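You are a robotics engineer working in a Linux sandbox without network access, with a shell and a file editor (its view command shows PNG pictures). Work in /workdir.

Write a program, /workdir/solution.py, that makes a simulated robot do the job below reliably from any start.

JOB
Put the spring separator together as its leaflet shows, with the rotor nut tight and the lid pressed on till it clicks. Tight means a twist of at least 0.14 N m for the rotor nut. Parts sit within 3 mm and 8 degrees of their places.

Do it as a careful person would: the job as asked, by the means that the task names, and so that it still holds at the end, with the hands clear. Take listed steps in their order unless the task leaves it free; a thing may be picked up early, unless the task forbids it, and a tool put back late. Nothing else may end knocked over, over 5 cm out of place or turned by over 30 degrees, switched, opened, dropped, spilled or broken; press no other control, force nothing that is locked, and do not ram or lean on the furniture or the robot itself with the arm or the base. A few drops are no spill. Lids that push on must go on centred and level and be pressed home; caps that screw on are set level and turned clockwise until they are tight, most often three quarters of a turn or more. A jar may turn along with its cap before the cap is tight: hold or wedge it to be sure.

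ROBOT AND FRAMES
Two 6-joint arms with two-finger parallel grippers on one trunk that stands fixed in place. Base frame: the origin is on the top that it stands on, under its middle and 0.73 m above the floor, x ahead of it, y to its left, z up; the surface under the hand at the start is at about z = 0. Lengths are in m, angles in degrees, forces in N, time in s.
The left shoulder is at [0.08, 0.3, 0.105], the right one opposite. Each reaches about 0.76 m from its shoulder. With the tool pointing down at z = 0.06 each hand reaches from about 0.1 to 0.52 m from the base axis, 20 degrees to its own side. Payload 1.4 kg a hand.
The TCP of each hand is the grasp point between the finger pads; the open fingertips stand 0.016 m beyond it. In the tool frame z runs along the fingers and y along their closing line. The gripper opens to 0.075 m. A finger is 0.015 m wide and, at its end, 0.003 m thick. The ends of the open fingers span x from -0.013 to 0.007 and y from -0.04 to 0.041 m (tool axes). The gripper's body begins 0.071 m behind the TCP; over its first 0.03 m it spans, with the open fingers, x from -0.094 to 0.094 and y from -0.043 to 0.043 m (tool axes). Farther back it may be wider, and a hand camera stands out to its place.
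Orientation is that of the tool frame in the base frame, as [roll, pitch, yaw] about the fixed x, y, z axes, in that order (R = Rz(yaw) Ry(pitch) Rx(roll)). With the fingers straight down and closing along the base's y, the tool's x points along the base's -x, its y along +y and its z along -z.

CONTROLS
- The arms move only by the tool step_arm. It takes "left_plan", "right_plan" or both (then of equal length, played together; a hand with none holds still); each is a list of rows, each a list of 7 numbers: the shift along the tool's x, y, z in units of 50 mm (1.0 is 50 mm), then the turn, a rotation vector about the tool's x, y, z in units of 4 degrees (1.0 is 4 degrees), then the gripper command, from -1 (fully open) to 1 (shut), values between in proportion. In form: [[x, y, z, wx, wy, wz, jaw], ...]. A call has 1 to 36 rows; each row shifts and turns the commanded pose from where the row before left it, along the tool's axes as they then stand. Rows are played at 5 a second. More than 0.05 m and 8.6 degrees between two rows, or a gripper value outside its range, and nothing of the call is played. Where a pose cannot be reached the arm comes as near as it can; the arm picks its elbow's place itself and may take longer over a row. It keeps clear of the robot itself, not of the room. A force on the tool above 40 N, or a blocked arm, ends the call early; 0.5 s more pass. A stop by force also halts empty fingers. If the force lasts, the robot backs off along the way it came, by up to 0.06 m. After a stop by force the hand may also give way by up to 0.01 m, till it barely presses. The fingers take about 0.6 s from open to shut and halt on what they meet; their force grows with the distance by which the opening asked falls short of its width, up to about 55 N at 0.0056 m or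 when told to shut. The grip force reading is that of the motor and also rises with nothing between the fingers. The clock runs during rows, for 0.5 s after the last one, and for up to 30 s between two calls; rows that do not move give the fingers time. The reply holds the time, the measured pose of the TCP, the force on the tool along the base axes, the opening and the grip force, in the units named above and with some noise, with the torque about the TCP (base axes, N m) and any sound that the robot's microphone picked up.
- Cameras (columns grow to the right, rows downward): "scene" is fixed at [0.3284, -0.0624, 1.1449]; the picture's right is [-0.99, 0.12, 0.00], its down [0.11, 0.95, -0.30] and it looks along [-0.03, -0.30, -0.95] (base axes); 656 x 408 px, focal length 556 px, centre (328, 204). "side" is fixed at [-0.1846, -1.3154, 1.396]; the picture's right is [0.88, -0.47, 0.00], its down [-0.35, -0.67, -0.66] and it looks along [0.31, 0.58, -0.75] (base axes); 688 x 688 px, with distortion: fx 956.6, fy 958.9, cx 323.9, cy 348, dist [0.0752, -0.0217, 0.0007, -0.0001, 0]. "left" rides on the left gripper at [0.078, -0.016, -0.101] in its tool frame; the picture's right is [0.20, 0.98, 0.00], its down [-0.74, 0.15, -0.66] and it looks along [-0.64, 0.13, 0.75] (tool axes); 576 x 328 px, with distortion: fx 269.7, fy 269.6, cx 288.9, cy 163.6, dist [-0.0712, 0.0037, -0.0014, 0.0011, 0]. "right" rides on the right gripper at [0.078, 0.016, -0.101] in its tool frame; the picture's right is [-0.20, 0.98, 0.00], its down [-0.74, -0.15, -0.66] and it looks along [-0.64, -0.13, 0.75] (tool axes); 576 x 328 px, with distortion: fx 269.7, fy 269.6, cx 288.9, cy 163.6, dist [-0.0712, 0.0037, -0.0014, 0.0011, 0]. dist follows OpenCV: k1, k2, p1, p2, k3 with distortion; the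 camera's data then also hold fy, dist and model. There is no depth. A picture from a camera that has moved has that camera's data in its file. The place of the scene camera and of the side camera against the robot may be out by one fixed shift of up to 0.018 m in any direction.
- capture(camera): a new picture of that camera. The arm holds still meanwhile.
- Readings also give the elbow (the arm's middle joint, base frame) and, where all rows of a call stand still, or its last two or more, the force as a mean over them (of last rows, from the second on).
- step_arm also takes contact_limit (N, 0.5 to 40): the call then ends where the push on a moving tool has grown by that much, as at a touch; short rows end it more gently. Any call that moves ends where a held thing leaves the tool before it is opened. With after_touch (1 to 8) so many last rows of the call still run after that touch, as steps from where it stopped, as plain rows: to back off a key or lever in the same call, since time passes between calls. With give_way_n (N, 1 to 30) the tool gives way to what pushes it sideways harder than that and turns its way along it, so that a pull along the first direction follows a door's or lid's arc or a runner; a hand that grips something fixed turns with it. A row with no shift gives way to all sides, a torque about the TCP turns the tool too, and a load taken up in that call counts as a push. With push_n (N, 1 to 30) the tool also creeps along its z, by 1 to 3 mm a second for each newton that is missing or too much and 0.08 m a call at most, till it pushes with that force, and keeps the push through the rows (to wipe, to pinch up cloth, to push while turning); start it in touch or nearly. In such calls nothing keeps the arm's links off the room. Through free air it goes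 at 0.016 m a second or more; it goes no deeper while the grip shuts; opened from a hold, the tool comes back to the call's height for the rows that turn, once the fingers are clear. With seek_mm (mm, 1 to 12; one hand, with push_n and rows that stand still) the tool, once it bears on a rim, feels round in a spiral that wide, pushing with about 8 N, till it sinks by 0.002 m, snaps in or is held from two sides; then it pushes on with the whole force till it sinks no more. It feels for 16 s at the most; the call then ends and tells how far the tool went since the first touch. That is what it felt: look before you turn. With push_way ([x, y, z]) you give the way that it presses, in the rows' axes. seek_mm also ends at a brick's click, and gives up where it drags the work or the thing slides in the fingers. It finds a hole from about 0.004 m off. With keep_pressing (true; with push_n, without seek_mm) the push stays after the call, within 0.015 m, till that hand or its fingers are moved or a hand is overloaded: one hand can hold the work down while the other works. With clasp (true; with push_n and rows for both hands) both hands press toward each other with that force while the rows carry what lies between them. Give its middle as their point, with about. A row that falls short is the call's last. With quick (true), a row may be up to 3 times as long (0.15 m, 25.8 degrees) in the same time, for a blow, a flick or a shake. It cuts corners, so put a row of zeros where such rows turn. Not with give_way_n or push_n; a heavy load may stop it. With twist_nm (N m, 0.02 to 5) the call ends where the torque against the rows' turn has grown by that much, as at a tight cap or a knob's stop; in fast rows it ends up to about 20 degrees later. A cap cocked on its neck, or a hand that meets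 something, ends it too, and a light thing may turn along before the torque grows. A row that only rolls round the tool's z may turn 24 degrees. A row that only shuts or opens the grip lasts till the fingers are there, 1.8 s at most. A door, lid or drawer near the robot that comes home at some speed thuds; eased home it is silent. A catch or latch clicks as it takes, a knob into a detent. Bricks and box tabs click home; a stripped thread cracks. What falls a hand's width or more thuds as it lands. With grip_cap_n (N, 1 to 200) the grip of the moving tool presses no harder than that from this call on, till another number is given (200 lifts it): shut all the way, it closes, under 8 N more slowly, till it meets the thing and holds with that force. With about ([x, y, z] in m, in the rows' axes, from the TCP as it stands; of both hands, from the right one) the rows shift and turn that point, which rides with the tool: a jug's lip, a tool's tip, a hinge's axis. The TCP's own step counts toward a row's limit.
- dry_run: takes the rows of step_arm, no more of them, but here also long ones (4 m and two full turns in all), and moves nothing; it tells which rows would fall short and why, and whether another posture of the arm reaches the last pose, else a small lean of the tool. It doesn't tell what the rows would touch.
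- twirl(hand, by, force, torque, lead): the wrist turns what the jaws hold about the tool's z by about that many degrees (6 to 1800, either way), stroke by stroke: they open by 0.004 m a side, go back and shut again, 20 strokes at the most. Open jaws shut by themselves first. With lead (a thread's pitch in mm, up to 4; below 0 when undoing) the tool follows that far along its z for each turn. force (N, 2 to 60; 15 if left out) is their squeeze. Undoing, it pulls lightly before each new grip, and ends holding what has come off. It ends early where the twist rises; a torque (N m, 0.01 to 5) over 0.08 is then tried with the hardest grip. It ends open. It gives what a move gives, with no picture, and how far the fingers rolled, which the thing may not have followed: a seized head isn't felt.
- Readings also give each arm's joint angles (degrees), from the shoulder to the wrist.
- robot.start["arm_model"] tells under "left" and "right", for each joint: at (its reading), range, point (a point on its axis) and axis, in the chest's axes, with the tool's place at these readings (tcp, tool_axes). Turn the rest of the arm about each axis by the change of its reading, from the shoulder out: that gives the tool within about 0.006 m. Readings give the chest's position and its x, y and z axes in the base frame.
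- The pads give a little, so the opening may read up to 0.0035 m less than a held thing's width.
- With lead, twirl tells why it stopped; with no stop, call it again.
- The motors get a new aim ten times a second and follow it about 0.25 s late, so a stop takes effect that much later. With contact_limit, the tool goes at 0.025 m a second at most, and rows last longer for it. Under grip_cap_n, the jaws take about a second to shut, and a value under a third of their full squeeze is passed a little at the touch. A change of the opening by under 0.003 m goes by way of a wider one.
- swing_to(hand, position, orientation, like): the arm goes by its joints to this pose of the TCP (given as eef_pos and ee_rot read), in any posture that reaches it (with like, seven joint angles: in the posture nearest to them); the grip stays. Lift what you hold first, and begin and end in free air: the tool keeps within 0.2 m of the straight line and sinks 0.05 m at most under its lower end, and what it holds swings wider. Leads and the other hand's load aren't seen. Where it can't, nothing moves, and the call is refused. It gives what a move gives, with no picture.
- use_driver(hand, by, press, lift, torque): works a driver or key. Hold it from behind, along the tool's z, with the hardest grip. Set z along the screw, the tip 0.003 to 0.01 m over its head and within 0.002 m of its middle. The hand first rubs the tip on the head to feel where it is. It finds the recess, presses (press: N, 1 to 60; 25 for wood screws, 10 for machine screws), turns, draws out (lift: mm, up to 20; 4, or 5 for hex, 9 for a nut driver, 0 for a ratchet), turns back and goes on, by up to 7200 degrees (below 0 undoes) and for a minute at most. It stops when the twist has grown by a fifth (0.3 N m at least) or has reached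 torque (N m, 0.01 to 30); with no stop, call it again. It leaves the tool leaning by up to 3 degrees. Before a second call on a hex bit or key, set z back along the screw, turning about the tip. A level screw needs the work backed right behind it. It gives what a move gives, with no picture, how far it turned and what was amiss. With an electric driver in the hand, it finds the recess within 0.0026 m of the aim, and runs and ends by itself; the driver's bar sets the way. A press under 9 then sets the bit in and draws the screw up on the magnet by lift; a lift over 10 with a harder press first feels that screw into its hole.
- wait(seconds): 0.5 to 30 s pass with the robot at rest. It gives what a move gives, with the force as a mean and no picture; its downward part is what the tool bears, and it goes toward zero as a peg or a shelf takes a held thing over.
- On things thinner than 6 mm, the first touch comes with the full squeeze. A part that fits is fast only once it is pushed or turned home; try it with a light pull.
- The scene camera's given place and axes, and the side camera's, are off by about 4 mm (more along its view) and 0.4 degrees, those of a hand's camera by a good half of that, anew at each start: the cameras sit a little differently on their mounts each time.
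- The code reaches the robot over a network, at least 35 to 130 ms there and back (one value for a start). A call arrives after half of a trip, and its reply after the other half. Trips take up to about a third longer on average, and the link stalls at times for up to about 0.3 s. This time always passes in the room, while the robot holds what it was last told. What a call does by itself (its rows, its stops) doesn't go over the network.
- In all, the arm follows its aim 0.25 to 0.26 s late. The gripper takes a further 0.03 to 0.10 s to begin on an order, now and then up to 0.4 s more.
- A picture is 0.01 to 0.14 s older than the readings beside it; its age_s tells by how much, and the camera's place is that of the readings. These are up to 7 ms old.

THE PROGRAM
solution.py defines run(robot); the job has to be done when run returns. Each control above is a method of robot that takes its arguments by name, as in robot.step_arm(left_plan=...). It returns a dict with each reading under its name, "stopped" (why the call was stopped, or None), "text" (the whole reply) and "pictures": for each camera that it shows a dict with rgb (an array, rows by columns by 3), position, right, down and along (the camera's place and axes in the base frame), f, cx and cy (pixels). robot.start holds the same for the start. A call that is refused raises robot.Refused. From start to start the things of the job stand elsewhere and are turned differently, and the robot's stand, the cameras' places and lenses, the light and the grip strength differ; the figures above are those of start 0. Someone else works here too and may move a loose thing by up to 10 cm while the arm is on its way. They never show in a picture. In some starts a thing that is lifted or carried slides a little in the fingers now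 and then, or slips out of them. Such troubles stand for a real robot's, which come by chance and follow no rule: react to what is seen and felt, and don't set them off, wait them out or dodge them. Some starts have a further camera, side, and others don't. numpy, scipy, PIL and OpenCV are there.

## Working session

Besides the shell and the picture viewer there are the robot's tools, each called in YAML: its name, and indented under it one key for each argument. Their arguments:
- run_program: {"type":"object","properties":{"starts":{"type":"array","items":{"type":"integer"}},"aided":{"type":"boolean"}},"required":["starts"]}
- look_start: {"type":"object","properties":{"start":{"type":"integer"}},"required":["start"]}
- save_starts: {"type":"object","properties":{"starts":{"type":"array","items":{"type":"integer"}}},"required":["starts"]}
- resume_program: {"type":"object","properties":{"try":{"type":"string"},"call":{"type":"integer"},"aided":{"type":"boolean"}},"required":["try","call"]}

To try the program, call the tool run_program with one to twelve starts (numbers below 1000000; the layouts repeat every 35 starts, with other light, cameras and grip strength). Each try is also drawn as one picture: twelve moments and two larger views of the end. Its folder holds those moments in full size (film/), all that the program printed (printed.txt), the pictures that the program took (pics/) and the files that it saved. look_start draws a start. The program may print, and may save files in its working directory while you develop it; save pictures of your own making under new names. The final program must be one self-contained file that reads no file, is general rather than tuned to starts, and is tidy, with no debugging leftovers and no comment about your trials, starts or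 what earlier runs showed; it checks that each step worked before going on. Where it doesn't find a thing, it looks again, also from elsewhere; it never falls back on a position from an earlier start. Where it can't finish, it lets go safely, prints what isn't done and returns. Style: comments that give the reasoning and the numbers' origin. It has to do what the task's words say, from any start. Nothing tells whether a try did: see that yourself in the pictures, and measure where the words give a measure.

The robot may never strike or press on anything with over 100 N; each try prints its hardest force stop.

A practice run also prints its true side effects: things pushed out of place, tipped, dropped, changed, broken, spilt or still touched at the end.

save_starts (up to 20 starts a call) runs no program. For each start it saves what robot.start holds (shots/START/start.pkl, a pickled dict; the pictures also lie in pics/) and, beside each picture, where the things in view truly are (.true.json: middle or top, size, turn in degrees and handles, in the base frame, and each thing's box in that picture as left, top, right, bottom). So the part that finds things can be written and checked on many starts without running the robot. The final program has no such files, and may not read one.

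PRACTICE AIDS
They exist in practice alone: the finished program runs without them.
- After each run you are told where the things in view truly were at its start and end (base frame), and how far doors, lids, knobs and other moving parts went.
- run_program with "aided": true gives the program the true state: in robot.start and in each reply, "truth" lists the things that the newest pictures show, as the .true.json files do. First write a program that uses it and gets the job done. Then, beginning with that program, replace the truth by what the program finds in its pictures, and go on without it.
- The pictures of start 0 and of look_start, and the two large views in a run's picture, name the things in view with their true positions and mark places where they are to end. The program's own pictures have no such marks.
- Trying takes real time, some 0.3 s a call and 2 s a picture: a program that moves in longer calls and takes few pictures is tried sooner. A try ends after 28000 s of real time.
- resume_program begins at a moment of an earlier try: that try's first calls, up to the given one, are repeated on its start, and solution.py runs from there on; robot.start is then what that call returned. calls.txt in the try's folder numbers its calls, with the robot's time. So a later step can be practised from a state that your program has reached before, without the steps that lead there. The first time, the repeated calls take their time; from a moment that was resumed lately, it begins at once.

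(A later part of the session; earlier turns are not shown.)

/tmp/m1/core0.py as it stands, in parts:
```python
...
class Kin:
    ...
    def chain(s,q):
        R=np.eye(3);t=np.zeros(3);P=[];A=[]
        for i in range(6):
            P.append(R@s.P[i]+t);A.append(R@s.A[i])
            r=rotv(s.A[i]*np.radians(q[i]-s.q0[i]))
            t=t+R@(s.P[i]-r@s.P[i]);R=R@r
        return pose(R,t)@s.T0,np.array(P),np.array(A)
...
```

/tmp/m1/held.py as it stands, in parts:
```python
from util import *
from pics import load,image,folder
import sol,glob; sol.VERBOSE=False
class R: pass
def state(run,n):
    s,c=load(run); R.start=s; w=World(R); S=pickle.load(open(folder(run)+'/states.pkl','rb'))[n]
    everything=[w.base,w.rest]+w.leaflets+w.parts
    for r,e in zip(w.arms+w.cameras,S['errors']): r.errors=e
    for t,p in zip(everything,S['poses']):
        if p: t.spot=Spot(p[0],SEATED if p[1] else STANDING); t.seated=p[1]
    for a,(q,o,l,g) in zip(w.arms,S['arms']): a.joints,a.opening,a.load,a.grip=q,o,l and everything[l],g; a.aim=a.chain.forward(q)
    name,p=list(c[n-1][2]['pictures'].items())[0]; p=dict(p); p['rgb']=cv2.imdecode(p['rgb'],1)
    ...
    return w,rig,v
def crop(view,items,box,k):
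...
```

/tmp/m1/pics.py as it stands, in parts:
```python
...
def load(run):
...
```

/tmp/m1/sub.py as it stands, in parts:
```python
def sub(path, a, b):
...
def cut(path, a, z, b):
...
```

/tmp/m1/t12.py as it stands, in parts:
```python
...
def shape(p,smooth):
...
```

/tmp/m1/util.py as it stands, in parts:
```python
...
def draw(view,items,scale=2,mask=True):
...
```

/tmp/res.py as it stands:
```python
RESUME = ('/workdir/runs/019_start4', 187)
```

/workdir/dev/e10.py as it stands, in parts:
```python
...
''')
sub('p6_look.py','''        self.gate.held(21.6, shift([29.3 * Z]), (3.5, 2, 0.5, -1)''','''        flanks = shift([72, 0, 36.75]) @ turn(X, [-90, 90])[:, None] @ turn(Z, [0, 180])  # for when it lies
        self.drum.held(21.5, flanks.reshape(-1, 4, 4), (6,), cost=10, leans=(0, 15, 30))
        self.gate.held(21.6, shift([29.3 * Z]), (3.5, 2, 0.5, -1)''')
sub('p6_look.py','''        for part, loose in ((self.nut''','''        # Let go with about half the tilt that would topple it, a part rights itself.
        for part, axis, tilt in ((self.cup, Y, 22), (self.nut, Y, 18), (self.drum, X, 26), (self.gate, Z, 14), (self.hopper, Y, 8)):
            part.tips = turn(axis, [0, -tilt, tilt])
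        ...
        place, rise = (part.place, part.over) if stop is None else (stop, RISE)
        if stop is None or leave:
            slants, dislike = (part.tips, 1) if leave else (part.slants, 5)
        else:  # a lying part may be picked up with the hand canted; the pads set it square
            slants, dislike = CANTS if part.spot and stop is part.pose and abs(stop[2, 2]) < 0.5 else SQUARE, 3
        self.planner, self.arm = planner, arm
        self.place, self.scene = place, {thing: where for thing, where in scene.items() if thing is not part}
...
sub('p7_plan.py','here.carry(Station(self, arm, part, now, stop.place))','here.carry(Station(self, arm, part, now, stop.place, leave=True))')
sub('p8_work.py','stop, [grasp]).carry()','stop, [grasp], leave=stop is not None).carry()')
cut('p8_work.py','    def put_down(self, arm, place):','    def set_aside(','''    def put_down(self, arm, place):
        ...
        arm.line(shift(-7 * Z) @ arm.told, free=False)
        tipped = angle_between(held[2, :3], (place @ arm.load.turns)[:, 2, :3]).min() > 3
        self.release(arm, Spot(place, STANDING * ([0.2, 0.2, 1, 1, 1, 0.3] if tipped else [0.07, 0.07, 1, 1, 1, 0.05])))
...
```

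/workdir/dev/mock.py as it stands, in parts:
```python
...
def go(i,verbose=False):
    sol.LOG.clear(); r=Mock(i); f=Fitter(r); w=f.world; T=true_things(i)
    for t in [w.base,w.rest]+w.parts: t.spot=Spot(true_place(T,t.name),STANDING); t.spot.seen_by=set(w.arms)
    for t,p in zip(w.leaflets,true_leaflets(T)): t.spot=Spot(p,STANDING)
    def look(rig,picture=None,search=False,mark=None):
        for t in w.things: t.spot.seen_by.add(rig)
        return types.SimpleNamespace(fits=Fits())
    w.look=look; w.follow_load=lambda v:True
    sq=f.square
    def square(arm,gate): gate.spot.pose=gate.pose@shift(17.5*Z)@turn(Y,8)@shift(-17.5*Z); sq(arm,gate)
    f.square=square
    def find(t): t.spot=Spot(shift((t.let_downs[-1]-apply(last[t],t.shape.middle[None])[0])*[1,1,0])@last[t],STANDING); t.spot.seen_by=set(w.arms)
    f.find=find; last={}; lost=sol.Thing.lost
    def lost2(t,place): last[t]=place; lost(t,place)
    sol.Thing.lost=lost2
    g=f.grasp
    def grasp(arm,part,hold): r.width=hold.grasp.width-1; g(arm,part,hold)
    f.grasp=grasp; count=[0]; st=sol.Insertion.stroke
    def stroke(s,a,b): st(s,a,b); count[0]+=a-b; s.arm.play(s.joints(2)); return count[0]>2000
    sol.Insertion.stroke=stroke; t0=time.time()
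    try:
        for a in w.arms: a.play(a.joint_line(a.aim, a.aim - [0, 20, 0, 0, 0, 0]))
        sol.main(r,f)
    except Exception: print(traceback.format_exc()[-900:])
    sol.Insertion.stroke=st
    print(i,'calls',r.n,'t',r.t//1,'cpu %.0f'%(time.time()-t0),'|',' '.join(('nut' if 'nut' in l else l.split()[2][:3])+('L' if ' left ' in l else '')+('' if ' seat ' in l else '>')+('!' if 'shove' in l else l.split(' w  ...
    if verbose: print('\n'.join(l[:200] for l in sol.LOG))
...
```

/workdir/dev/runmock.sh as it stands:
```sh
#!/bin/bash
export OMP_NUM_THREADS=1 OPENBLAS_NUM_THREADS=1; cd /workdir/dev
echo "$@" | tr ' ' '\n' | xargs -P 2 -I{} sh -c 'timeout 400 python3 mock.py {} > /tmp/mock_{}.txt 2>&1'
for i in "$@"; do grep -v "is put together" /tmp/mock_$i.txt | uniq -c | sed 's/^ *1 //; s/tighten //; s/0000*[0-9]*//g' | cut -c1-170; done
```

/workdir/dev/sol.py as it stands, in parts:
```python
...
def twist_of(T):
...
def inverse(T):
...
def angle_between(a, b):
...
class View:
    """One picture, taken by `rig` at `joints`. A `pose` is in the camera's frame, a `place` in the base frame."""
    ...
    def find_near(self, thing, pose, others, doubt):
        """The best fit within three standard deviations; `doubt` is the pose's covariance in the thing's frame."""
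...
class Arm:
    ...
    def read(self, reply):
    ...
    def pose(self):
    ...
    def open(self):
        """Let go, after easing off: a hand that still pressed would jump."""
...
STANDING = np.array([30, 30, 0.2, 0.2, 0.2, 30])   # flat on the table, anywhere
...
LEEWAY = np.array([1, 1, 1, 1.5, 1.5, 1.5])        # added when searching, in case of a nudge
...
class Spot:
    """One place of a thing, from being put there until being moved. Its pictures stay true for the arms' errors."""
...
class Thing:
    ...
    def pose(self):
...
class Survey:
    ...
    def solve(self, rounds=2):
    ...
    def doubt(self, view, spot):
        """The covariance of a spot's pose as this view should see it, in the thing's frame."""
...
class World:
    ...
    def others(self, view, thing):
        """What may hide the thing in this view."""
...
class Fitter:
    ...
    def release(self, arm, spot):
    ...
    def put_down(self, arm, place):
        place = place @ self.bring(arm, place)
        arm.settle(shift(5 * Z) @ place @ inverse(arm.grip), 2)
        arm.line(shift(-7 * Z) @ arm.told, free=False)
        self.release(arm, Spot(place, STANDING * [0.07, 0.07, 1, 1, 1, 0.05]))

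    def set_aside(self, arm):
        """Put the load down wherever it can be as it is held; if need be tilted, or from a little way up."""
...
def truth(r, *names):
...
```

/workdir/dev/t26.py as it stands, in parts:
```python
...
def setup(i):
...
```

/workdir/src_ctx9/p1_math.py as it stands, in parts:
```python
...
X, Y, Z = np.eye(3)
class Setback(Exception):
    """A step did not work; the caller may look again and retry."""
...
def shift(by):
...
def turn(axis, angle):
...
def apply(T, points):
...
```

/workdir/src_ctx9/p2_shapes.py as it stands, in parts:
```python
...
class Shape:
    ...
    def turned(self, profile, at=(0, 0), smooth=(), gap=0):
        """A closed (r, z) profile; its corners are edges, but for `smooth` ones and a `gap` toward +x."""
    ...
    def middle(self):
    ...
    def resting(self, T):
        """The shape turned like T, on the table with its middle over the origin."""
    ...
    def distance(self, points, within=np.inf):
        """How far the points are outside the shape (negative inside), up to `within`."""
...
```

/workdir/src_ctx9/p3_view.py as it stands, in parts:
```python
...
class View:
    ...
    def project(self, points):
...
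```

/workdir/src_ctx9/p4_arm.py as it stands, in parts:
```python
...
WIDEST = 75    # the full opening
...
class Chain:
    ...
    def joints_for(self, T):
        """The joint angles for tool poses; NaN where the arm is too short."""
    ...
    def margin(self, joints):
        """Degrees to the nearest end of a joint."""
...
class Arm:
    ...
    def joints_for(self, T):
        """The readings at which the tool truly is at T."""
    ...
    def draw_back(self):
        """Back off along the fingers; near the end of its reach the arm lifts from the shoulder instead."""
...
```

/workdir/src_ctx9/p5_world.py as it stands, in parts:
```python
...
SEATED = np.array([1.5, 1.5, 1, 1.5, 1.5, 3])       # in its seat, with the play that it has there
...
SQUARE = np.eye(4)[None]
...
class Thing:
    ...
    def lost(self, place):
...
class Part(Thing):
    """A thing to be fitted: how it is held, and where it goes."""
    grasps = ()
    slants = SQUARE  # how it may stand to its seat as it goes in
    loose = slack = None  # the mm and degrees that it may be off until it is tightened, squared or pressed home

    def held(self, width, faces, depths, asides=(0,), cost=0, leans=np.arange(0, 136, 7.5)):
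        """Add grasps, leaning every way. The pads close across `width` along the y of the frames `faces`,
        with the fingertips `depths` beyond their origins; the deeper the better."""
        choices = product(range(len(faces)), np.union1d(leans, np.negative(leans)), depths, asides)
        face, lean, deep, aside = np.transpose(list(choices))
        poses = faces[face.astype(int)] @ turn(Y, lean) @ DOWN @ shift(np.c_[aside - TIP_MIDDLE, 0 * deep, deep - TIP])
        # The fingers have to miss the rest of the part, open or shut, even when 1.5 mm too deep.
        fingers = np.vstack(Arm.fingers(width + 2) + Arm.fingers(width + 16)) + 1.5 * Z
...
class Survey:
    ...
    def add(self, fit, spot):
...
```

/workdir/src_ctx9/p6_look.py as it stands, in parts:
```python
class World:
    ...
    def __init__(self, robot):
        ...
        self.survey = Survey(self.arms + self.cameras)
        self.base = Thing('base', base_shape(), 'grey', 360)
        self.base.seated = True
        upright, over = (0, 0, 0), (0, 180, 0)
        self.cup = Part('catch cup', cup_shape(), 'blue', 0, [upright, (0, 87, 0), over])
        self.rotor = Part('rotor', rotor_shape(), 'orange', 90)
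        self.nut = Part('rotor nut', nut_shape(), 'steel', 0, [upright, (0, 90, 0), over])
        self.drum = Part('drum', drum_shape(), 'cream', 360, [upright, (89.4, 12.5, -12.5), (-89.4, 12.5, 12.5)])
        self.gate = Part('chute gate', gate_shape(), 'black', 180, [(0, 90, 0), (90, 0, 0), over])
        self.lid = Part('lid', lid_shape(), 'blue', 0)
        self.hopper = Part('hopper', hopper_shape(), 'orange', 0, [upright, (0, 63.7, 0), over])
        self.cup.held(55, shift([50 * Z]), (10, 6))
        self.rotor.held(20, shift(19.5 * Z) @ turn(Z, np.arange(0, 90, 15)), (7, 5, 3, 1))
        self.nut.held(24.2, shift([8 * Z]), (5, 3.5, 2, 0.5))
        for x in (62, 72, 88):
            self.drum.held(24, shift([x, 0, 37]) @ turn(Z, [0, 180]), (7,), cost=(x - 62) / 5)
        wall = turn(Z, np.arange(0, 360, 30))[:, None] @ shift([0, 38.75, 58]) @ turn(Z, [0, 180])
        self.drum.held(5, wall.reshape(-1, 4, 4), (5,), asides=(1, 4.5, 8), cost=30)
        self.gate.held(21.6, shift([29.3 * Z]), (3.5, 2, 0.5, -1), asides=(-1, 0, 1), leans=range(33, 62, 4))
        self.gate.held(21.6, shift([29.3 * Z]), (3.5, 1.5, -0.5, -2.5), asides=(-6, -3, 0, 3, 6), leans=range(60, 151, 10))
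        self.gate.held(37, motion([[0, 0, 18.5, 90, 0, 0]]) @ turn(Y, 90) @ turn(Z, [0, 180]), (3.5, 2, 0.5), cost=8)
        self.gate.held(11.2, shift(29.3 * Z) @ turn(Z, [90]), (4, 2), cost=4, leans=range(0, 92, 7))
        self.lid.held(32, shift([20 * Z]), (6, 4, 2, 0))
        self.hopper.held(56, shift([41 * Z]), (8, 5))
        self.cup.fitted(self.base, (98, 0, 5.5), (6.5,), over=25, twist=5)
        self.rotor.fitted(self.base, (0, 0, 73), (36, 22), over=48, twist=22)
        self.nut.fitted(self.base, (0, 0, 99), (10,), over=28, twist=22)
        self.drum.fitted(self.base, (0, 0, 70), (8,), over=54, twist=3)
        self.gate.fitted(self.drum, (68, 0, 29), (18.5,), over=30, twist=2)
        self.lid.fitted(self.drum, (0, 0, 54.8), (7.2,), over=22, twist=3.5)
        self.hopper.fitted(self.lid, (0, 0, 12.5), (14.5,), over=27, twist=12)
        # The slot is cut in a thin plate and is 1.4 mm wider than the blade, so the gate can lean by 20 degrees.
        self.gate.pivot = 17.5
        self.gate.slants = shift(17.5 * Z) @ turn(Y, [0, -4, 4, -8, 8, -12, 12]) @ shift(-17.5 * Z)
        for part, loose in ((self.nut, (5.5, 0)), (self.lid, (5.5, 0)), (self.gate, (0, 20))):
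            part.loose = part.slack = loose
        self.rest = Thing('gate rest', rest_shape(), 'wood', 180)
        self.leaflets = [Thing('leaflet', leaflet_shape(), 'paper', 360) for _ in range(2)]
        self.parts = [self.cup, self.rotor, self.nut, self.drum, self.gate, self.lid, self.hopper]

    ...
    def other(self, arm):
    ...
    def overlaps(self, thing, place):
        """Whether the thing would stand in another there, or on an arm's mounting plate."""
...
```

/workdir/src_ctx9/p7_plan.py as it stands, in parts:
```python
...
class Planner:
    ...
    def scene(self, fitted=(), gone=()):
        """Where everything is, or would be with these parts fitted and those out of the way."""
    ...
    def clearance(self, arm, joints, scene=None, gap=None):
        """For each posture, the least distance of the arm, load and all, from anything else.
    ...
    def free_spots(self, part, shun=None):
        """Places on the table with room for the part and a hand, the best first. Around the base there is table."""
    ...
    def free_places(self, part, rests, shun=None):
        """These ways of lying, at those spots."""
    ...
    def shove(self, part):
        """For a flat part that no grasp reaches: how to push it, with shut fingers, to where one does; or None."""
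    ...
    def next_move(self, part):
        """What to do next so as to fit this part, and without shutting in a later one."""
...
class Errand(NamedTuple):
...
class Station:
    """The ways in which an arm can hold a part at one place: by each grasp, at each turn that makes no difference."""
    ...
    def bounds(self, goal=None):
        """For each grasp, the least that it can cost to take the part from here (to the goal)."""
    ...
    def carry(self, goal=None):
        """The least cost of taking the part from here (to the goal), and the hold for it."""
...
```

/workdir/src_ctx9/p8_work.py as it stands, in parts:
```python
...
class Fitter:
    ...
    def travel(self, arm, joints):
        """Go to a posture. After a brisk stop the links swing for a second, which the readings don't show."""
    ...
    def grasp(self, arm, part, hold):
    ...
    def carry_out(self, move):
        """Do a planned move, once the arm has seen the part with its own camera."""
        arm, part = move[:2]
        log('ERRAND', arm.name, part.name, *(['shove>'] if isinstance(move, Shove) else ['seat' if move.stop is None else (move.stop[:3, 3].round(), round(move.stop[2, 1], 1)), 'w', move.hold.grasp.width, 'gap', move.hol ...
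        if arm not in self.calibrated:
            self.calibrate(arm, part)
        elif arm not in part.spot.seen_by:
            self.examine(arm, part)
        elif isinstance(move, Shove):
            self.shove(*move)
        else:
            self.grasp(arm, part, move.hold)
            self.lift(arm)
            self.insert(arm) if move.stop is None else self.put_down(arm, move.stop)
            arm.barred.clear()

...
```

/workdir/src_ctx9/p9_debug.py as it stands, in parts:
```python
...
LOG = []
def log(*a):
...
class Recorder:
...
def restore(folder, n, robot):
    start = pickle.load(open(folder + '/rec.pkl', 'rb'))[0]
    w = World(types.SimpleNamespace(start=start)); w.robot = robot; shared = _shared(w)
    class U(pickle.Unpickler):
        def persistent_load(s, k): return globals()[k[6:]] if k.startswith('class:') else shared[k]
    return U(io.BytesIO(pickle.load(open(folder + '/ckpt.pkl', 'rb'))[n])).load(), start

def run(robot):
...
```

```bash
cd /workdir/dev; export OMP_NUM_THREADS=1 OPENBLAS_NUM_THREADS=1; python3 - <<'E'
s=open('e10.py').read()
a=s.index("        tipped = angle_between(held"); b=s.index("''')",a)
s=s[:a]+"        self.release(arm, Spot(place, STANDING * [0.07, 0.07, 1, 1, 1, 0.05]))\n\n"+s[b:]
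open('e10.py','w').write(s)
E
python3 e10.py && ./build.sh && cat > t46.py <<'E'
from held import *
import sol
for n in (344,347,351,357,361,365,369,373):
    try: w,rig,v=state('27s53',n)
    except KeyError: continue
    for r in w.arms+w.cameras: r.spread=r.spread*0.1
    w.survey.solve(); d=w.drum; p0=d.pose
    f=v.find_near(d,v.from_base@d.pose,w.others(v,d),w.survey.doubt(v,d.spot)+np.diag(LEEWAY**2))
    print(n,f and (round(f.merit,2),round(f.share,2),twist_of(inverse(p0)@v.pose@f.pose).round(1)))
E
python3 t46.py; sed -n 1,12p t26.py
```

```text
344 (np.float64(0.51), 0.38, array([-0.3,  0.2, -0.1, -0.7, -0.2, -0. ]))
347 (np.float64(0.43), 0.4, array([ 0.3,  0.6,  0.1, -0.3, -0. , -0.1]))
351 (np.float64(0.29), 0.48, array([ 0.3, -0.5, -0. ,  0.2,  0. , -5.9]))
361 (np.float64(0.42), 0.4, array([ 0.8, -0.7,  0.2,  0.1, -0.1, -0. ]))
369 (np.float64(0.33), 0.39, array([-0.4,  1.1,  1.5,  0.8,  0.4, -0.2]))
from mock import *
def setup(i):
    r=Mock(i); f=Fitter(r); w=f.world; T=true_things(i)
    for t in [w.base,w.rest]+w.parts: t.spot=Spot(true_place(T,t.name),STANDING); t.spot.seen_by=set(w.arms)
    for t,p in zip(w.leaflets,true_leaflets(T)): t.spot=Spot(p,STANDING)
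    f.choose_homes(); [f.park(a) for a in w.arms[::-1]]
    return f,w,f.planner
if __name__=='__main__':
  for i in map(int,sys.argv[1:]):
    f,w,P=setup(i); g=w.gate; print(i,g.pose[:3].round(2).tolist())
    for arm in w.arms:
        st=Station(P,arm,g,g.pose,RISE,P.scene()); idx=np.argwhere(np.isfinite(st.rough)); print(arm.name,len(g.grasps),'able',len(idx),'carry',st.carry()[0])
```

```bash
cd /workdir/dev; export OMP_NUM_THREADS=1 OPENBLAS_NUM_THREADS=1; cat > t46.py <<'E'
from held import *
import sol
al=sol.View.align
def align(s,thing,pose,others,doubt,score):
    f=al(s,thing,pose,others,doubt,score); print('  score %.2f'%score, twist_of(inverse(p0)@s.pose@pose).round(1)); return f
sol.View.align=align
ims=[]
for n in (351,369):
    w,rig,v=state('27s53',n)
    for r in w.arms+w.cameras: r.spread=r.spread*0.1
    w.survey.solve(); d=w.drum; p0=d.pose
    f=v.find_near(d,v.from_base@d.pose,w.others(v,d),w.survey.doubt(v,d.spot)+np.diag(LEEWAY**2))
    print(n,f and (round(f.merit,2),round(f.share,2),twist_of(inverse(p0)@v.pose@f.pose).round(1)), v.truth['separator drum'])
    ims.append(draw(v,[(d.shape,f.pose)],scale=2,mask=False)[:330])
cv2.imwrite('/tmp/a.png',np.vstack(ims))
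E
python3 t46.py
```

```text
  score 0.40 [ 0.7 -0.2  0.1  0.5 -0.2 -6.3]
351 (np.float64(0.29), 0.48, array([ 0.3, -0.5, -0. ,  0.2,  0. , -5.9])) {'name': 'separator drum', 'centre': [0.348, -0.313, 0.101], 'size': [0.144, 0.08, 0.062], 'yaw': -91.0, 'tilt': 0, 'foot_top_z': [0.07, 0.132]}
  score 0.49 [ 0.6  0.8  1.2  0.4 -0.6 -0.1]
369 (np.float64(0.33), 0.39, array([-0.4,  1.1,  1.5,  0.8,  0.4, -0.2])) {'name': 'separator drum', 'centre': [0.347, -0.313, 0.101], 'size': [0.144, 0.08, 0.062], 'yaw': -90.0, 'tilt': 0, 'foot_top_z': [0.07, 0.132]}
```

View /tmp/a.png

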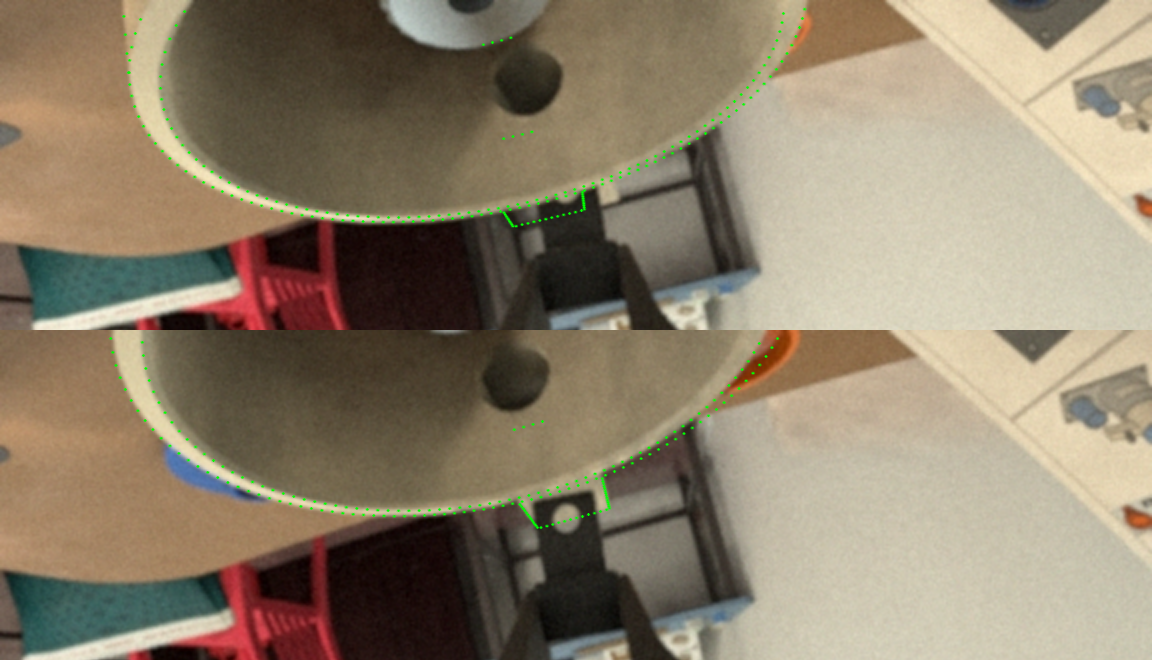

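```bash
cd /workdir/dev; export OMP_NUM_THREADS=1 OPENBLAS_NUM_THREADS=1; python3 - <<'E'
from sub import *
sub('p8_work.py',"'down %.2f' % -(part.pose @ move.hold.turned @ move.hold.grasp.pose)[2, 2]]","'down %.2f' % -(part.pose @ move.hold.turned @ move.hold.grasp.pose)[2, 2], 'cam %.0f' % (move.hold.grasp.pose @ arm.eye)[2, 3]]")
s=open('mock.py').read()
s=s.replace("l.split(' w ')[1][:2] if 'gate' in l","l.split(' w ')[1][:2]+'c'+l.split(' cam ')[1].split()[0] if 'gate' in l")
open('mock.py','w').write(s)
E
./build.sh; ./runmock.sh 18 0 7 20 19 29 33 25
```

```text
18 calls 293 t 481.0 cpu 15 | chu>37c35 cat rot nut dru chu11c9 lid hop ['89']
0 calls 290 t 486.0 cpu 20 | cat rot nut chu>21c90 dru chu21c17 lid hop ['61']
7 calls 280 t 468.0 cpu 7 | cat rot nut dru chu21c16 lid hop []
20 calls 307 t 502.0 cpu 19 | hop> cat rot nut dru chu>37c35 chu21c169 lid hop ['72', '32']
19 calls 309 t 537.0 cpu 47 | cat rot nut dru chuL>21c90 chuL>21c90 chu21c163 chu21c163 lid hop ['98', '98']
29 calls 295 t 498.0 cpu 34 | cat rot nut dru chu>! chu>21c-7 chu21c169 lid hop ['inf', '85', '32']
33 calls 279 t 453.0 cpu 9 | cat rot nut dru chu21c166 lid hop ['37']
25 calls 280 t 462.0 cpu 11 | cat rot nut dru chu21c169 lid hop ['31']
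```

```bash
cd /workdir/dev; export OMP_NUM_THREADS=1 OPENBLAS_NUM_THREADS=1; cat > t47.py <<'E'
# toppled parts: can the planner right them?
from t26 import *
rng=np.random.default_rng(int(sys.argv[1]))
for name,k in [a.split(':') for a in sys.argv[2:]]:
  out=[]; t0=time.time()
  for i in rng.choice(35,8,replace=False):
    f,w,P=setup(int(i)); p=getattr(w,name); idx=w.parts.index(p)
    for q in w.parts[:idx]: q.spot=Spot(q.place,SEATED); q.seated=True
    for _ in range(50):
        place=shift(p.middle*[1,1,0]+np.r_[rng.normal(0,30,2),0])@turn(Z,rng.uniform(0,360))@p.rests[int(k)]
        pts=apply(place,p.shape.points)
        if not w.overlaps(p,place) and all(t.distance(pts).min()>1 for t in w.things if t is not p): break
    p.spot=Spot(place,STANDING); seq=''
    for step in range(6):
        sol.LOG.clear()
        try: m=P.next_move(p)
        except Setback: seq+='X(%d,%d)'%tuple(place[:2,3]); break
        c=[l.split()[-1] for l in sol.LOG if l.startswith('errand')]
        if isinstance(m,Shove): m.part.spot=Spot(shift(0.8*m.by)@m.part.pose,STANDING); seq+='!'; continue
        seq+=('L' if m.arm.name=='left' else '')+('' if m.part is p else m.part.name[:3])+('S' if m.stop is None else '>'+c[-1])
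        if m.stop is None: break
        m.part.spot=Spot(m.stop,STANDING)
    out.append('%d:%s'%(i,seq))
  print(name,k,'%.0fs'%(time.time()-t0),' '.join(out),flush=True)
E
(timeout 560 python3 t47.py 1 drum:1 drum:2 cup:1 cup:2 > /tmp/o1 2>&1 &  timeout 560 python3 t47.py 2 nut:1 nut:2 hopper:1 hopper:2 gate:2 > /tmp/o2 2>&1; wait); cat /tmp/o1 /tmp/o2
```

```text
drum 1 54s 29:>94S 13:>94S 1:L>132S 33:>95S 27:hop>28>89S 4:L>117S 22:>86S 14:>142S
drum 2 66s 1:>93S 12:>83S 34:>90S 16:>90S 28:hop>49>102S 15:L>116S 22:>93S 11:L>103S
cup 1 46s 14:>52S 27:>53S 1:>40S 4:>30S 25:>34S 29:>29S 34:>30S 11:hop>25>35S
cup 2 24s 2:X(483,-160) 28:X(385,-127) 34:X(378,-279) 25:X(318,-31) 20:hop>25X(494,-391) 9:X(283,-235) 27:X(425,-261) 26:X(449,-115)
nut 1 138s 34:>87S 7:!>72S 23:!!!!!! 26:L>88S 9:!!!!!! 15:X(538,160) 13:>56S 3:>56S
nut 2 125s 16:>62>85S 6:>61>95S 30:>63>69S 13:>62>59S 25:>63>58S 15:X(624,133) 1:>64>57S 14:>85!!!!!
hopper 1 23s 0:>44S 32:>32S 9:>39S 1:>32S 20:>32S 28:X(451,-47) 2:>33S 15:>56S
hopper 2 19s 8:X(97,-150) 34:X(346,-222) 29:X(468,-511) 23:X(498,-274) 3:X(418,-109) 18:X(427,-437) 12:X(18,-132) 2:X(125,-179)
gate 2 127s 20:X(173,-230) 21:X(261,-214) 27:X(171,-66) 19:X(273,-69) 4:X(157,-248) 12:X(130,-125) 13:X(410,-393) 7:X(253,-220)
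```

```bash
cd /workdir/dev; export OMP_NUM_THREADS=1 OPENBLAS_NUM_THREADS=1; grep -n "def errand" -A42 ../src/p7_plan.py; grep -n "tips" ../src/*.py | cut -c1-170
```

```text
175:    def errand(self, part, direct=True, shun=None):
176-        """The best next move for a part, or None.
177-
178-        Where no grasp serves both ends, the part is set down on the way, better placed or turned.
179-        """
180-        main, now = self.world.main, self.scene()
181-        then = self.scene(fitted=self.world.parts[:self.world.parts.index(part)])
182-        goal, upness = Station(self, main, part, then), part.pose[2, 2]
183-        if part is self.world.gate:
184-            rests = part.rests[:2]  # on its narrow side, it offers its broad faces
185-        elif upness < -0.9:
186-            rests, direct, goal = part.rests[1:2], False, None  # what is upside down comes up by way of its side
187-        else:
188-            rests, direct = part.rests[:1], direct and upness > 0.9
189-        cost, hold = Station(self, main, part, now, part.pose).carry(goal) if direct else (np.inf, None)
190-        best = cost - 15, hold and Errand(main, part, hold, None)  # 15 for the risk of handling it twice
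191-        if cost < 45:
192-            return best[1]
193-        stops = [Station(self, main, part, then, place) for place in self.free_places(part, rests, shun)]
194-        for arm in sorted(self.world.arms, key=lambda arm: arm is not main):
195-            here, untried, handover = Station(self, arm, part, now, part.pose), list(stops), 30 * (arm is not main)
196-            least = here.carry()[0] + handover + 8  # a gain of under 8 isn't worth the search
197-            for _ in stops[:30]:
198-                stop = min(untried, key=lambda stop: stop.bounds(goal).min())
199-                untried.remove(stop)
200-                if least + stop.bounds(goal).min() < best[0] and least + stop.carry(goal)[0] < best[0]:
201-                    cost, hold = here.carry(Station(self, arm, part, now, stop.place, leave=True))
202-                    cost += handover + stop.carry(goal)[0]
203-                    if cost < best[0]:
204-                        best = cost, Errand(arm, part, hold, stop.place)
205-        log('errand', part.name, '%.0f' % best[0])
206-        return best[1]
207-
208-    def shove(self, part):
209-        """For a flat part that no grasp reaches: how to push it, with shut fingers, to where one does; or None."""
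210-        world, arm, scene = self.world, self.world.main, self.scene()
211-        points = apply(part.pose, part.shape.points)
212-        if points[:, 2].max() > 30:
213-            return None  # it would topple
214-        sole = points[points[:, 2] < points[:, 2].min() + 1.5].mean(0) * [1, 1, 0]
215-        leans = motion([(0, 0, 0, x, y, 0) for x in range(-30, 31, 15) for y in range(-30, 31, 15)])
216-        turns = (leans[:, None] @ turn(Z, range(0, 360, 30)) @ DOWN).reshape(-1, 4, 4) @ shift([-TIP_MIDDLE, 0, -TIP])
217-        best = np.inf, None
../src/p3_view.py:243:        tips = adjoint(shift(points.mean(0)))[:, 3:] @ np.cross(unit(sight), np.eye(3)) * (63 / thing.shape.radius) ** 2
../src/p3_view.py:244:        return Fit(self, pose, H, b - H @ step, np.outer(depth, depth) + tips @ tips.T, merit, share, sure)
../src/p4_arm.py:32:TIP = 16       # the fingertips, beyond the TCP
../src/p4_arm.py:208:        The pivot (tool frame) stays put: the load's foot, or else the fingertips.
../src/p5_world.py:66:    slants = tips = SQUARE  # how it may stand to its seat as it goes in, and to the table as it is let go
../src/p5_world.py:71:        with the fingertips `depths` beyond their origins; the deeper the better."""
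../src/p6_look.py:47:            part.tips = turn(axis, [0, -tilt, tilt])
../src/p7_plan.py:111:        """Postures from which the hand's camera has the target between the picture's edge and the fingertips."""
../src/p7_plan.py:118:        eyes, tips = arm.camera(joints, arm.errors)[:, :3, 3], arm.tool(joints)[:, :3, 3]
../src/p7_plan.py:119:        joints = joints[(angle_between(unit(eyes - target), Z) < 55) & (tips[:, 2] > CRUISE + TIP)]
../src/p7_plan.py:293:            slants, dislike = (part.tips, 1) if leave else (part.slants, 5)
../src/p8_work.py:98:        Under 1 N on the overhanging chute tips the loose drum, and the arm can't feel that little. So
```

```bash
cd /workdir/dev; export OMP_NUM_THREADS=1 OPENBLAS_NUM_THREADS=1; cat > e11.py <<'E'
from sub import *
cut('p7_plan.py','    def errand(self, part, direct=True, shun=None):','    def shove(self, part):','''    def stopover(self, part, places, goal, limit=np.inf):
        """The errand to the best of these places for going on to the goal; None if both together cost over the limit."""
        best, now, main = (limit, None), self.scene(), goal.arm
        stops = [Station(self, main, part, goal.scene, place) for place in places]
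        for arm in (main, self.world.other(main)):
            here, untried, handover = Station(self, arm, part, now, part.pose), list(stops), 30 * (arm is not main)
            least = here.carry()[0] + handover + 8  # a gain of under 8 isn't worth the search
            for _ in stops[:30]:
                stop = min(untried, key=lambda stop: stop.bounds(goal).min())
                untried.remove(stop)
                if least + stop.bounds(goal).min() < best[0] and least + stop.carry(goal)[0] < best[0]:
                    cost, hold = here.carry(Station(self, arm, part, now, stop.place, leave=True))
                    cost += handover + stop.carry(goal)[0]
                    if cost < best[0]:
                        best = cost, Errand(arm, part, hold, stop.place)
        log('errand', part.name, '%.0f' % best[0])
        return best[1]

    def errand(self, part, direct=True, shun=None):
        """The best next move for a part, or None.

        Where no grasp serves both ends, the part is set down on the way, better placed or turned.
        """
        main, gate = self.world.main, part is self.world.gate
        then = self.scene(fitted=self.world.parts[:self.world.parts.index(part)])
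        seat, toppled = Station(self, main, part, then), part.pose[2, 2] < 0.9 and not gate
        cost, hold = np.inf, None
        if direct and not toppled:
            cost, hold = Station(self, main, part, self.scene(), part.pose).carry(seat)
        errand = hold and Errand(main, part, hold, None)
        if cost > 45:
            places = self.free_places(part, part.rests[:1 + gate], shun)  # on edge, the gate offers its broad faces
            errand = self.stopover(part, places, seat, cost - 15) or errand  # 15 for the risk of handling it twice
        upright = toppled and not errand and list(self.free_places(part, part.rests[:1]))
        if upright:  # to get there, it must first lie on its side and point a handy way
            righted = Station(self, main, part, then, upright[0], leave=True)
            errand = self.stopover(part, self.free_places(part, part.rests[1:2], shun), righted)
        return errand

''')
sub('p7_plan.py','''        if stop is None or leave:
            slants, dislike = (part.tips, 1) if leave else (part.slants, 5)
        else:  # a lying part may be picked up with the hand canted; the pads set it square
            slants, dislike = CANTS if part.spot and stop is part.pose and abs(stop[2, 2]) < 0.5 else SQUARE, 3
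''','''        lying = abs(place[2, 2]) < 0.5
        if stop is None:
            slants, dislike = part.slants, 5
        elif leave:
            slants, dislike = part.tips[int(lying)], 1
        else:  # a lying part may be picked up with the hand canted; the pads set it square
            slants, dislike = CANTS if lying and part.spot and stop is part.pose else SQUARE, 3
''')
sub('p5_world.py','''    slants = tips = SQUARE  # how it may stand to its seat as it goes in, and to the table as it is let go
''','''    slants = SQUARE  # how it may stand to its seat as it goes in
    tips = SQUARE, SQUARE  # how it may be tipped when it is left on the table, standing and lying
''')
cut('p6_look.py','        for part, axis, tilt in','        for part, loose in','''        for part, axis, tilts in ((self.cup, Y, (22, 22)), (self.nut, Y, (22, 14)), (self.drum, X, (26, 0)),
                                  (self.gate, Z, (0, 14)), (self.hopper, Y, (8, 26))):
            part.tips = [turn(axis, [0, -tilt, tilt]) for tilt in tilts]
''')
sub('p6_look.py',"[(0, 90, 0), (90, 0, 0), over])","[(0, 90, 0), (90, 0, 0)])")
sub('p6_look.py','''        flanks = shift([72, 0, 36.75]) @ turn(X, [-90, 90])[:, None] @ turn(Z, [0, 180])  # for when it lies
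        self.drum.held(21.5, flanks.reshape(-1, 4, 4), (6,), cost=10, leans=(0, 15, 30))
''','')
sub('p6_look.py','''        self.hopper.held(56, shift([41 * Z]), (8, 5))
''','''        self.hopper.held(56, shift([41 * Z]), (8, 5))
        # These serve after a fall: the chute of a lying drum, and the foot of an upturned cup or hopper.
        flanks = shift([72, 0, 36.75]) @ turn(X, [-90, 90])[:, None] @ turn(Z, [0, 180])
        self.drum.held(21.5, flanks.reshape(-1, 4, 4), (6,), cost=10, leans=(0, 15, 30))
        self.cup.held(50.3, shift([10 * Z]), (6,), cost=10, leans=(120, 135, 150))
        self.hopper.held(20.4, shift([6 * Z]), (5, 3), cost=10, leans=(120, 130, 140, 150))
''')
E
python3 e11.py && ./build.sh; (timeout 560 python3 t47.py 1 cup:2 hopper:2 hopper:1 gate:1 > /tmp/o1 2>&1 &  timeout 560 python3 t47.py 2 nut:1 nut:2  > /tmp/o2 2>&1; wait); cat /tmp/o1 /tmp/o2
```

```text
cup 2 105s 29:>55>32S 13:>68>30S 1:L>90>29S 33:>59>32S 27:>61>31S 4:>61>33S 22:>55>29S 14:>86>33S
hopper 2 127s 6:>78>32S 17:>77>32S 11:>75>32S 32:>93>32S 28:>79>32S 24:>85>37S 20:>78>34S 8:>95>32S
hopper 1 28s 14:>32S 1:>32S 5:>32S 13:>32S 25:>33S 8:L>80S 23:>33S 4:>32S
gate 1 133s 7:S 11:>82S 1:S 12:L>71S 15:L>84S 18:>52S 14:L>71S 21:L>93S
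nut 1 83s 34:>90S 7:>52>58S 23:>54>59S 26:L>91S 9:>81>59S 15:L>88>59S 13:>59S 3:>59S
nut 2 150s 16:>106>62S 6:>103>59S 30:>96>61S 13:>98>60S 25:>99>58S 15:X(624,133) 1:>97>60S 14:>117>64S
```

```bash
cd /workdir/dev; export OMP_NUM_THREADS=1 OPENBLAS_NUM_THREADS=1; cat build.sh resume.sh; cat > x_topple.py <<'E'

# DEV: let each part topple once
_lift = Fitter.lift
TOPPLED = set()
def _topple(s, arm):
    _lift(s, arm); part = arm.load; w = s.world
    if part in TOPPLED or part not in (w.cup, w.nut, w.drum, w.hopper): return
    TOPPLED.add(part); rng = np.random.default_rng(int(abs(arm.reply['t']) * 10)); axis = inverse(arm.grip)[:3, 1]
    options = []
    for spot in s.planner.free_spots(part)[:2]:
        for yaw in range(0, 360, 30):
            for tilt in (-72, -62, 62, 72):
                for up in (15, 30, 50):
                    place = shift(spot + up * Z) @ turn(Z, yaw) @ part.shape.resting(turn(axis, tilt))
                    q = arm.joints_for(place @ inverse(arm.grip))
                    if arm.chain.margin(q) > 4 and s.planner.clearance(arm, q[None])[0] > 12:
                        options.append((place, q)); break
    if not options: return
    place, q = options[rng.integers(len(options))]
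    s.travel(arm, q); arm.gap = WIDEST; arm.open(); part.lost(place); arm.draw_back()
    raise Setback('TEST toppled ' + part.name)
Fitter.lift = _topple
E
grep -n "CKPT" ../runs/027_start46/log.txt | sed -n 7,12p; ./resume.sh /workdir/runs/027_start46 129
```

```text
#!/bin/bash
cd /workdir; cat src/p[0-9]*.py $1 > dev/sol.py; cp dev/sol.py solution.py
#!/bin/bash
# resume.sh FOLDER N [extra.py]: only solution.py is changed
cd /workdir; echo "RESUME = ('/workdir/runs/$1', $2)" > /tmp/res.py; cat src/p[0-9]*.py /tmp/res.py $3 > solution.py
153:CKPT 117
165:CKPT 129
175:CKPT 132
180:CKPT 132
188:CKPT 134
193:CKPT 134
```

```bash
cd /workdir/dev; export OMP_NUM_THREADS=1 OPENBLAS_NUM_THREADS=1; python3 - <<'E'
from sub import *
sub('p9_debug.py',"""    return U(io.BytesIO(pickle.load(open(folder + '/ckpt.pkl', 'rb'))[n])).load(), start
""","""    f = U(io.BytesIO(pickle.load(open(folder + '/ckpt.pkl', 'rb'))[n])).load()
    for a, b in zip(f.world.parts, w.parts):
        for k in ('tips', 'rests', 'slants', 'entries', 'over', 'twist'): setattr(a, k, getattr(b, k))
    Spot.vague = False
    return f, start
""")
E
./resume.sh 027_start46 129; tail -2 ../solution.py
```

```text
    robot.save()
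RESUME = ('/workdir/runs/027_start46', 129)
```

resume_program:
  try: "027_start46"
  call: 129
  aided: true

```text
start 46: the program ran to its end; ended at 2841 s after 1641 calls; force stops 0; side effects: none; picture: runs/028_start46/film.png
truly, at the start (base frame, m): catch cup middle [0.311, -0.34, 0.028], turned 161.0 degrees; orange rotor middle [0.234, 0.098, 0.013], turned -109.0 degrees; separator drum middle [0.379, -0.009, 0.031], turned -79.0 degrees; chute gate middle [0.241, -0.12, 0.007], turned 0.0 degrees; feed hopper middle [0.31, -0.228, 0.023], turned 43.0 degrees; rotor nut middle [0.018, -0.163, 0.007], turned -44.0 degrees; drum lid middle [0.096, -0.143, 0.014], turned -6.0 degrees; press bridge middle [0.413, 0.318, 0.006], turned -86.0 degrees; thumb nut middle [0.333, 0.283, 0.007], turned 90.0 degrees; thumb nut middle [0.323, 0.353, 0.007], turned 90.0 degrees; palm knob middle [0.233, 0.328, 0.015], turned 90.0 degrees; spring separator leaflet middle [0.582, -0.122, 0.133], turned -90.0 degrees; hand press leaflet middle [0.582, 0.488, 0.133], turned -90.0 degrees; gate rest middle [0.188, -0.152, 0.007], turned 0.0 degrees; brass die middle [0.193, 0.473, 0.008], turned -84.0 degrees; return spring middle [0.308, 0.638, 0.025], turned 90.0 degrees
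truly, at the end (base frame, m): catch cup middle [0.297, -0.18, 0.034], turned 86.0 degrees; orange rotor middle [0.298, -0.082, 0.086], turned -98.0 degrees; separator drum middle [0.379, -0.009, 0.031], turned -79.0 degrees; chute gate middle [0.241, -0.12, 0.007], turned 0.0 degrees; feed hopper middle [0.144, 0.017, 0.023], turned -17.0 degrees; rotor nut middle [0.299, -0.082, 0.106], turned -147.0 degrees; drum lid middle [0.099, -0.143, 0.014], turned -5.0 degrees; brass die middle [0.193, 0.473, 0.008], turned -84.0 degrees; return spring middle [0.308, 0.638, 0.025], turned 90.0 degrees; palm knob middle [0.233, 0.328, 0.015], turned 90.0 degrees; thumb nut middle [0.323, 0.353, 0.007], turned 90.0 degrees; press ram middle [0.398, 0.673, 0.045], turned -95.0 degrees; thumb nut middle [0.333, 0.283, 0.007], turned 90.0 degrees; press bridge middle [0.413, 0.318, 0.006], turned -86.0 degrees; hand press leaflet middle [0.582, 0.488, 0.133], turned -90.0 degrees
Setback: there is no clear way for the right arm
Setback: the nut does not come tight
Setback: the nut does not come tight
Setback: the nut does not come tight
Setback: the nut does not come tight
Setback: the nut does not come tight
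Setback: the nut does not come tight
Setback: the nut does not come tight
Not fitted: rotor nut, drum, chute gate, lid, hopper
calls 1770 real 3849 cpu 24
```

```bash
cd /workdir; grep -n "ERRAND\|SETBACK\|^verify\|^search\|cand\|^shut\|^errand\|^tighten\|load rotor\|^seated\|^released" runs/028_start46/log.txt | cut -c1-170 | head -60; cd dev; python3 tl.py 28s46 "rotor nut" | head
```

```text
6:   cand 0 0.73 [ -40. -117.    7.]
7:   cand 0 0.20 [  24. -593.    7.]
8:   cand 0 0.11 [ 251. -139.    7.]
9:   cand 0 0.17 [ 248. -201.   14.]
10:   cand 0 0.16 [ 331. -139.   14.]
11:   cand 0 0.27 [250. -33.  13.]
12:search scene rotor nut [0.73] (array([ -40., -117.,    7.]), np.float64(1.0), False)
16:ERRAND right rotor nut seat w 24.2 gap 40.2 down 1.00 cam 120 t 232.3
19:   cand 0 0.68 [ -41. -120.    7.]
20:   cand 1 0.18 [ -41. -121.   12.]
21:   cand 2 0.65 [ -43. -120.    7.]
22:search right rotor nut [0.68 0.65] (array([ -41., -120.,    7.]), np.float64(1.0), False)
25:ERRAND right rotor nut seat w 24.2 gap 40.2 down 1.00 cam 120 t 242.0
26:SETBACK there is no clear way for the right arm
28:ERRAND right rotor nut seat w 24.2 gap 40.2 down 1.00 cam 120 t 242.0
32:shut [-0.06 -0.26 -0.45  0.03  0.12  0.15] 23.8 [-0.24 -0.82 -1.22  0.25 -0.18  0.05]
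35:  load rotor nut NOT SEEN [np.float64(0.29), np.float64(0.31), np.float64(0.3)]
39:  load rotor nut merit 0.46 share 0.44 chi 19.6 off anchor [-0.49 -0.41 -1.16 -0.2   0.76  0.12] open 23.8
44:  load rotor nut merit 0.43 share 0.43 chi 19.6 off anchor [-0.52 -0.38 -1.18 -0.17  0.79  0.11] open 23.8
57:seated rotor nut [ 0.42 -0.39 -0.81 -0.12  0.11  0.63]
60:released rotor nut [-1.52 -0.07 -0.51  0.01 -0.26  0.  ]
62:tighten 256 16 -1.0
216:tightened [ 0.79 -0.05 -1.64  0.01  0.13 -0.02]
217:SETBACK the nut does not come tight
219:tighten 256 16 -1.0
373:tightened [-0.35  0.4  -1.85 -0.06 -0.07 -0.  ]
374:SETBACK the nut does not come tight
376:tighten 256 16 -1.0
530:tightened [ 0.57  0.74 -2.19 -0.12  0.08 -0.01]
531:SETBACK the nut does not come tight
533:tighten 256 16 -1.0
687:tightened [ 0.68  0.26 -1.74 -0.03  0.11 -0.01]
688:SETBACK the nut does not come tight
690:tighten 256 16 -1.0
844:tightened [ 0.41  0.6  -2.16 -0.11  0.06 -0.  ]
845:SETBACK the nut does not come tight
847:tighten 256 16 -1.0
1001:tightened [-0.11  0.88 -1.96 -0.15 -0.03 -0.  ]
1002:SETBACK the nut does not come tight
1004:tighten 256 16 -1.0
1158:tightened [-0.03  0.56 -2.05 -0.09 -0.02 -0.  ]
1159:SETBACK the nut does not come tight
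rotor nut 0 start 0.0 [  18. -163.    7.] -44.0 0 R [0.3983, -0.2971, 0.1204] 0.0749
rotor nut 130 step_arm 232.3 [ -36. -123.    7.] 111.0 180 R [0.1561, -0.563, 0.2543] 0.0399
rotor nut 141 step_arm 259.8 [ -36. -124.   35.] 111.0 179 R [-0.0431, -0.1189, 0.0514] 0.0238
rotor nut 143 step_arm 266.1 [298. -82. 137.] 66.0 179 R [0.2997, -0.0824, 0.151] 0.0238
rotor nut 146 step_arm 268.7 [299. -82. 126.] 58.0 178 R [0.2998, -0.0827, 0.1398] 0.0238
rotor nut 148 step_arm 270.2 [298. -83. 119.] 58.0 178 R [0.2991, -0.0833, 0.1332] 0.0238
rotor nut 150 step_arm 272.1 [299. -82. 112.] 59.0 178 R [0.2995, -0.0828, 0.1258] 0.0238
rotor nut 151 step_arm 273.3 [297. -82. 106.] 35.0 179 R [0.2973, -0.0828, 0.1197] 0.0238
```

```bash
cd /workdir/dev; export OMP_NUM_THREADS=1 OPENBLAS_NUM_THREADS=1; ./build.sh; grep -h "^seated rotor nut" ../runs/02[1-7]*/log.txt | awk '{gsub(/[\[\]]/," "); print $6}' | sort -n | tr '\n' ' '; echo; grep -n "^\[" ../runs/028_start46/log.txt | head -8 | tr '\n' ' '; cat > t48.py <<'E'
from held import *
ims=[]
for run,n in (('28s46',134),('28s46',136),('28s46',142),('28s46',144),('27s46',117),('27s46',119),('27s46',125)):
    try: w,rig,v=state(run,n)
    except KeyError: print('no',n); continue
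    a=w.arms[0]; T=a.pose@a.grip if a.load else w.nut.pose
    u,y=v.project(apply(v.from_base@T,w.nut.shape.middle[None]))[0].astype(int)
    im=np.pad(v.rgb,((40,40),(40,40),(0,0)))[y:y+80,u:u+80,::-1].astype(np.uint8); ims.append(cv2.resize(im,None,fx=3,fy=3,interpolation=cv2.INTER_CUBIC))
ims+=[0*ims[0]]*(8-len(ims))
cv2.imwrite('/tmp/a.png',np.vstack([np.hstack(ims[:4]),np.hstack(ims[4:])]))
E
python3 t48.py
```

```text
4.02 4.31 4.72 4.77 4.81 4.85 4.96 5. 5.02 5.05 5.14 5.19 5.32 5.33 5.47 5.73 5.76 5.82 5.9 
3:[131] 13:[132] 18:[134] 30:[137] 33:[142] 37:[144] 42:[147] 58:[163] no 136
```

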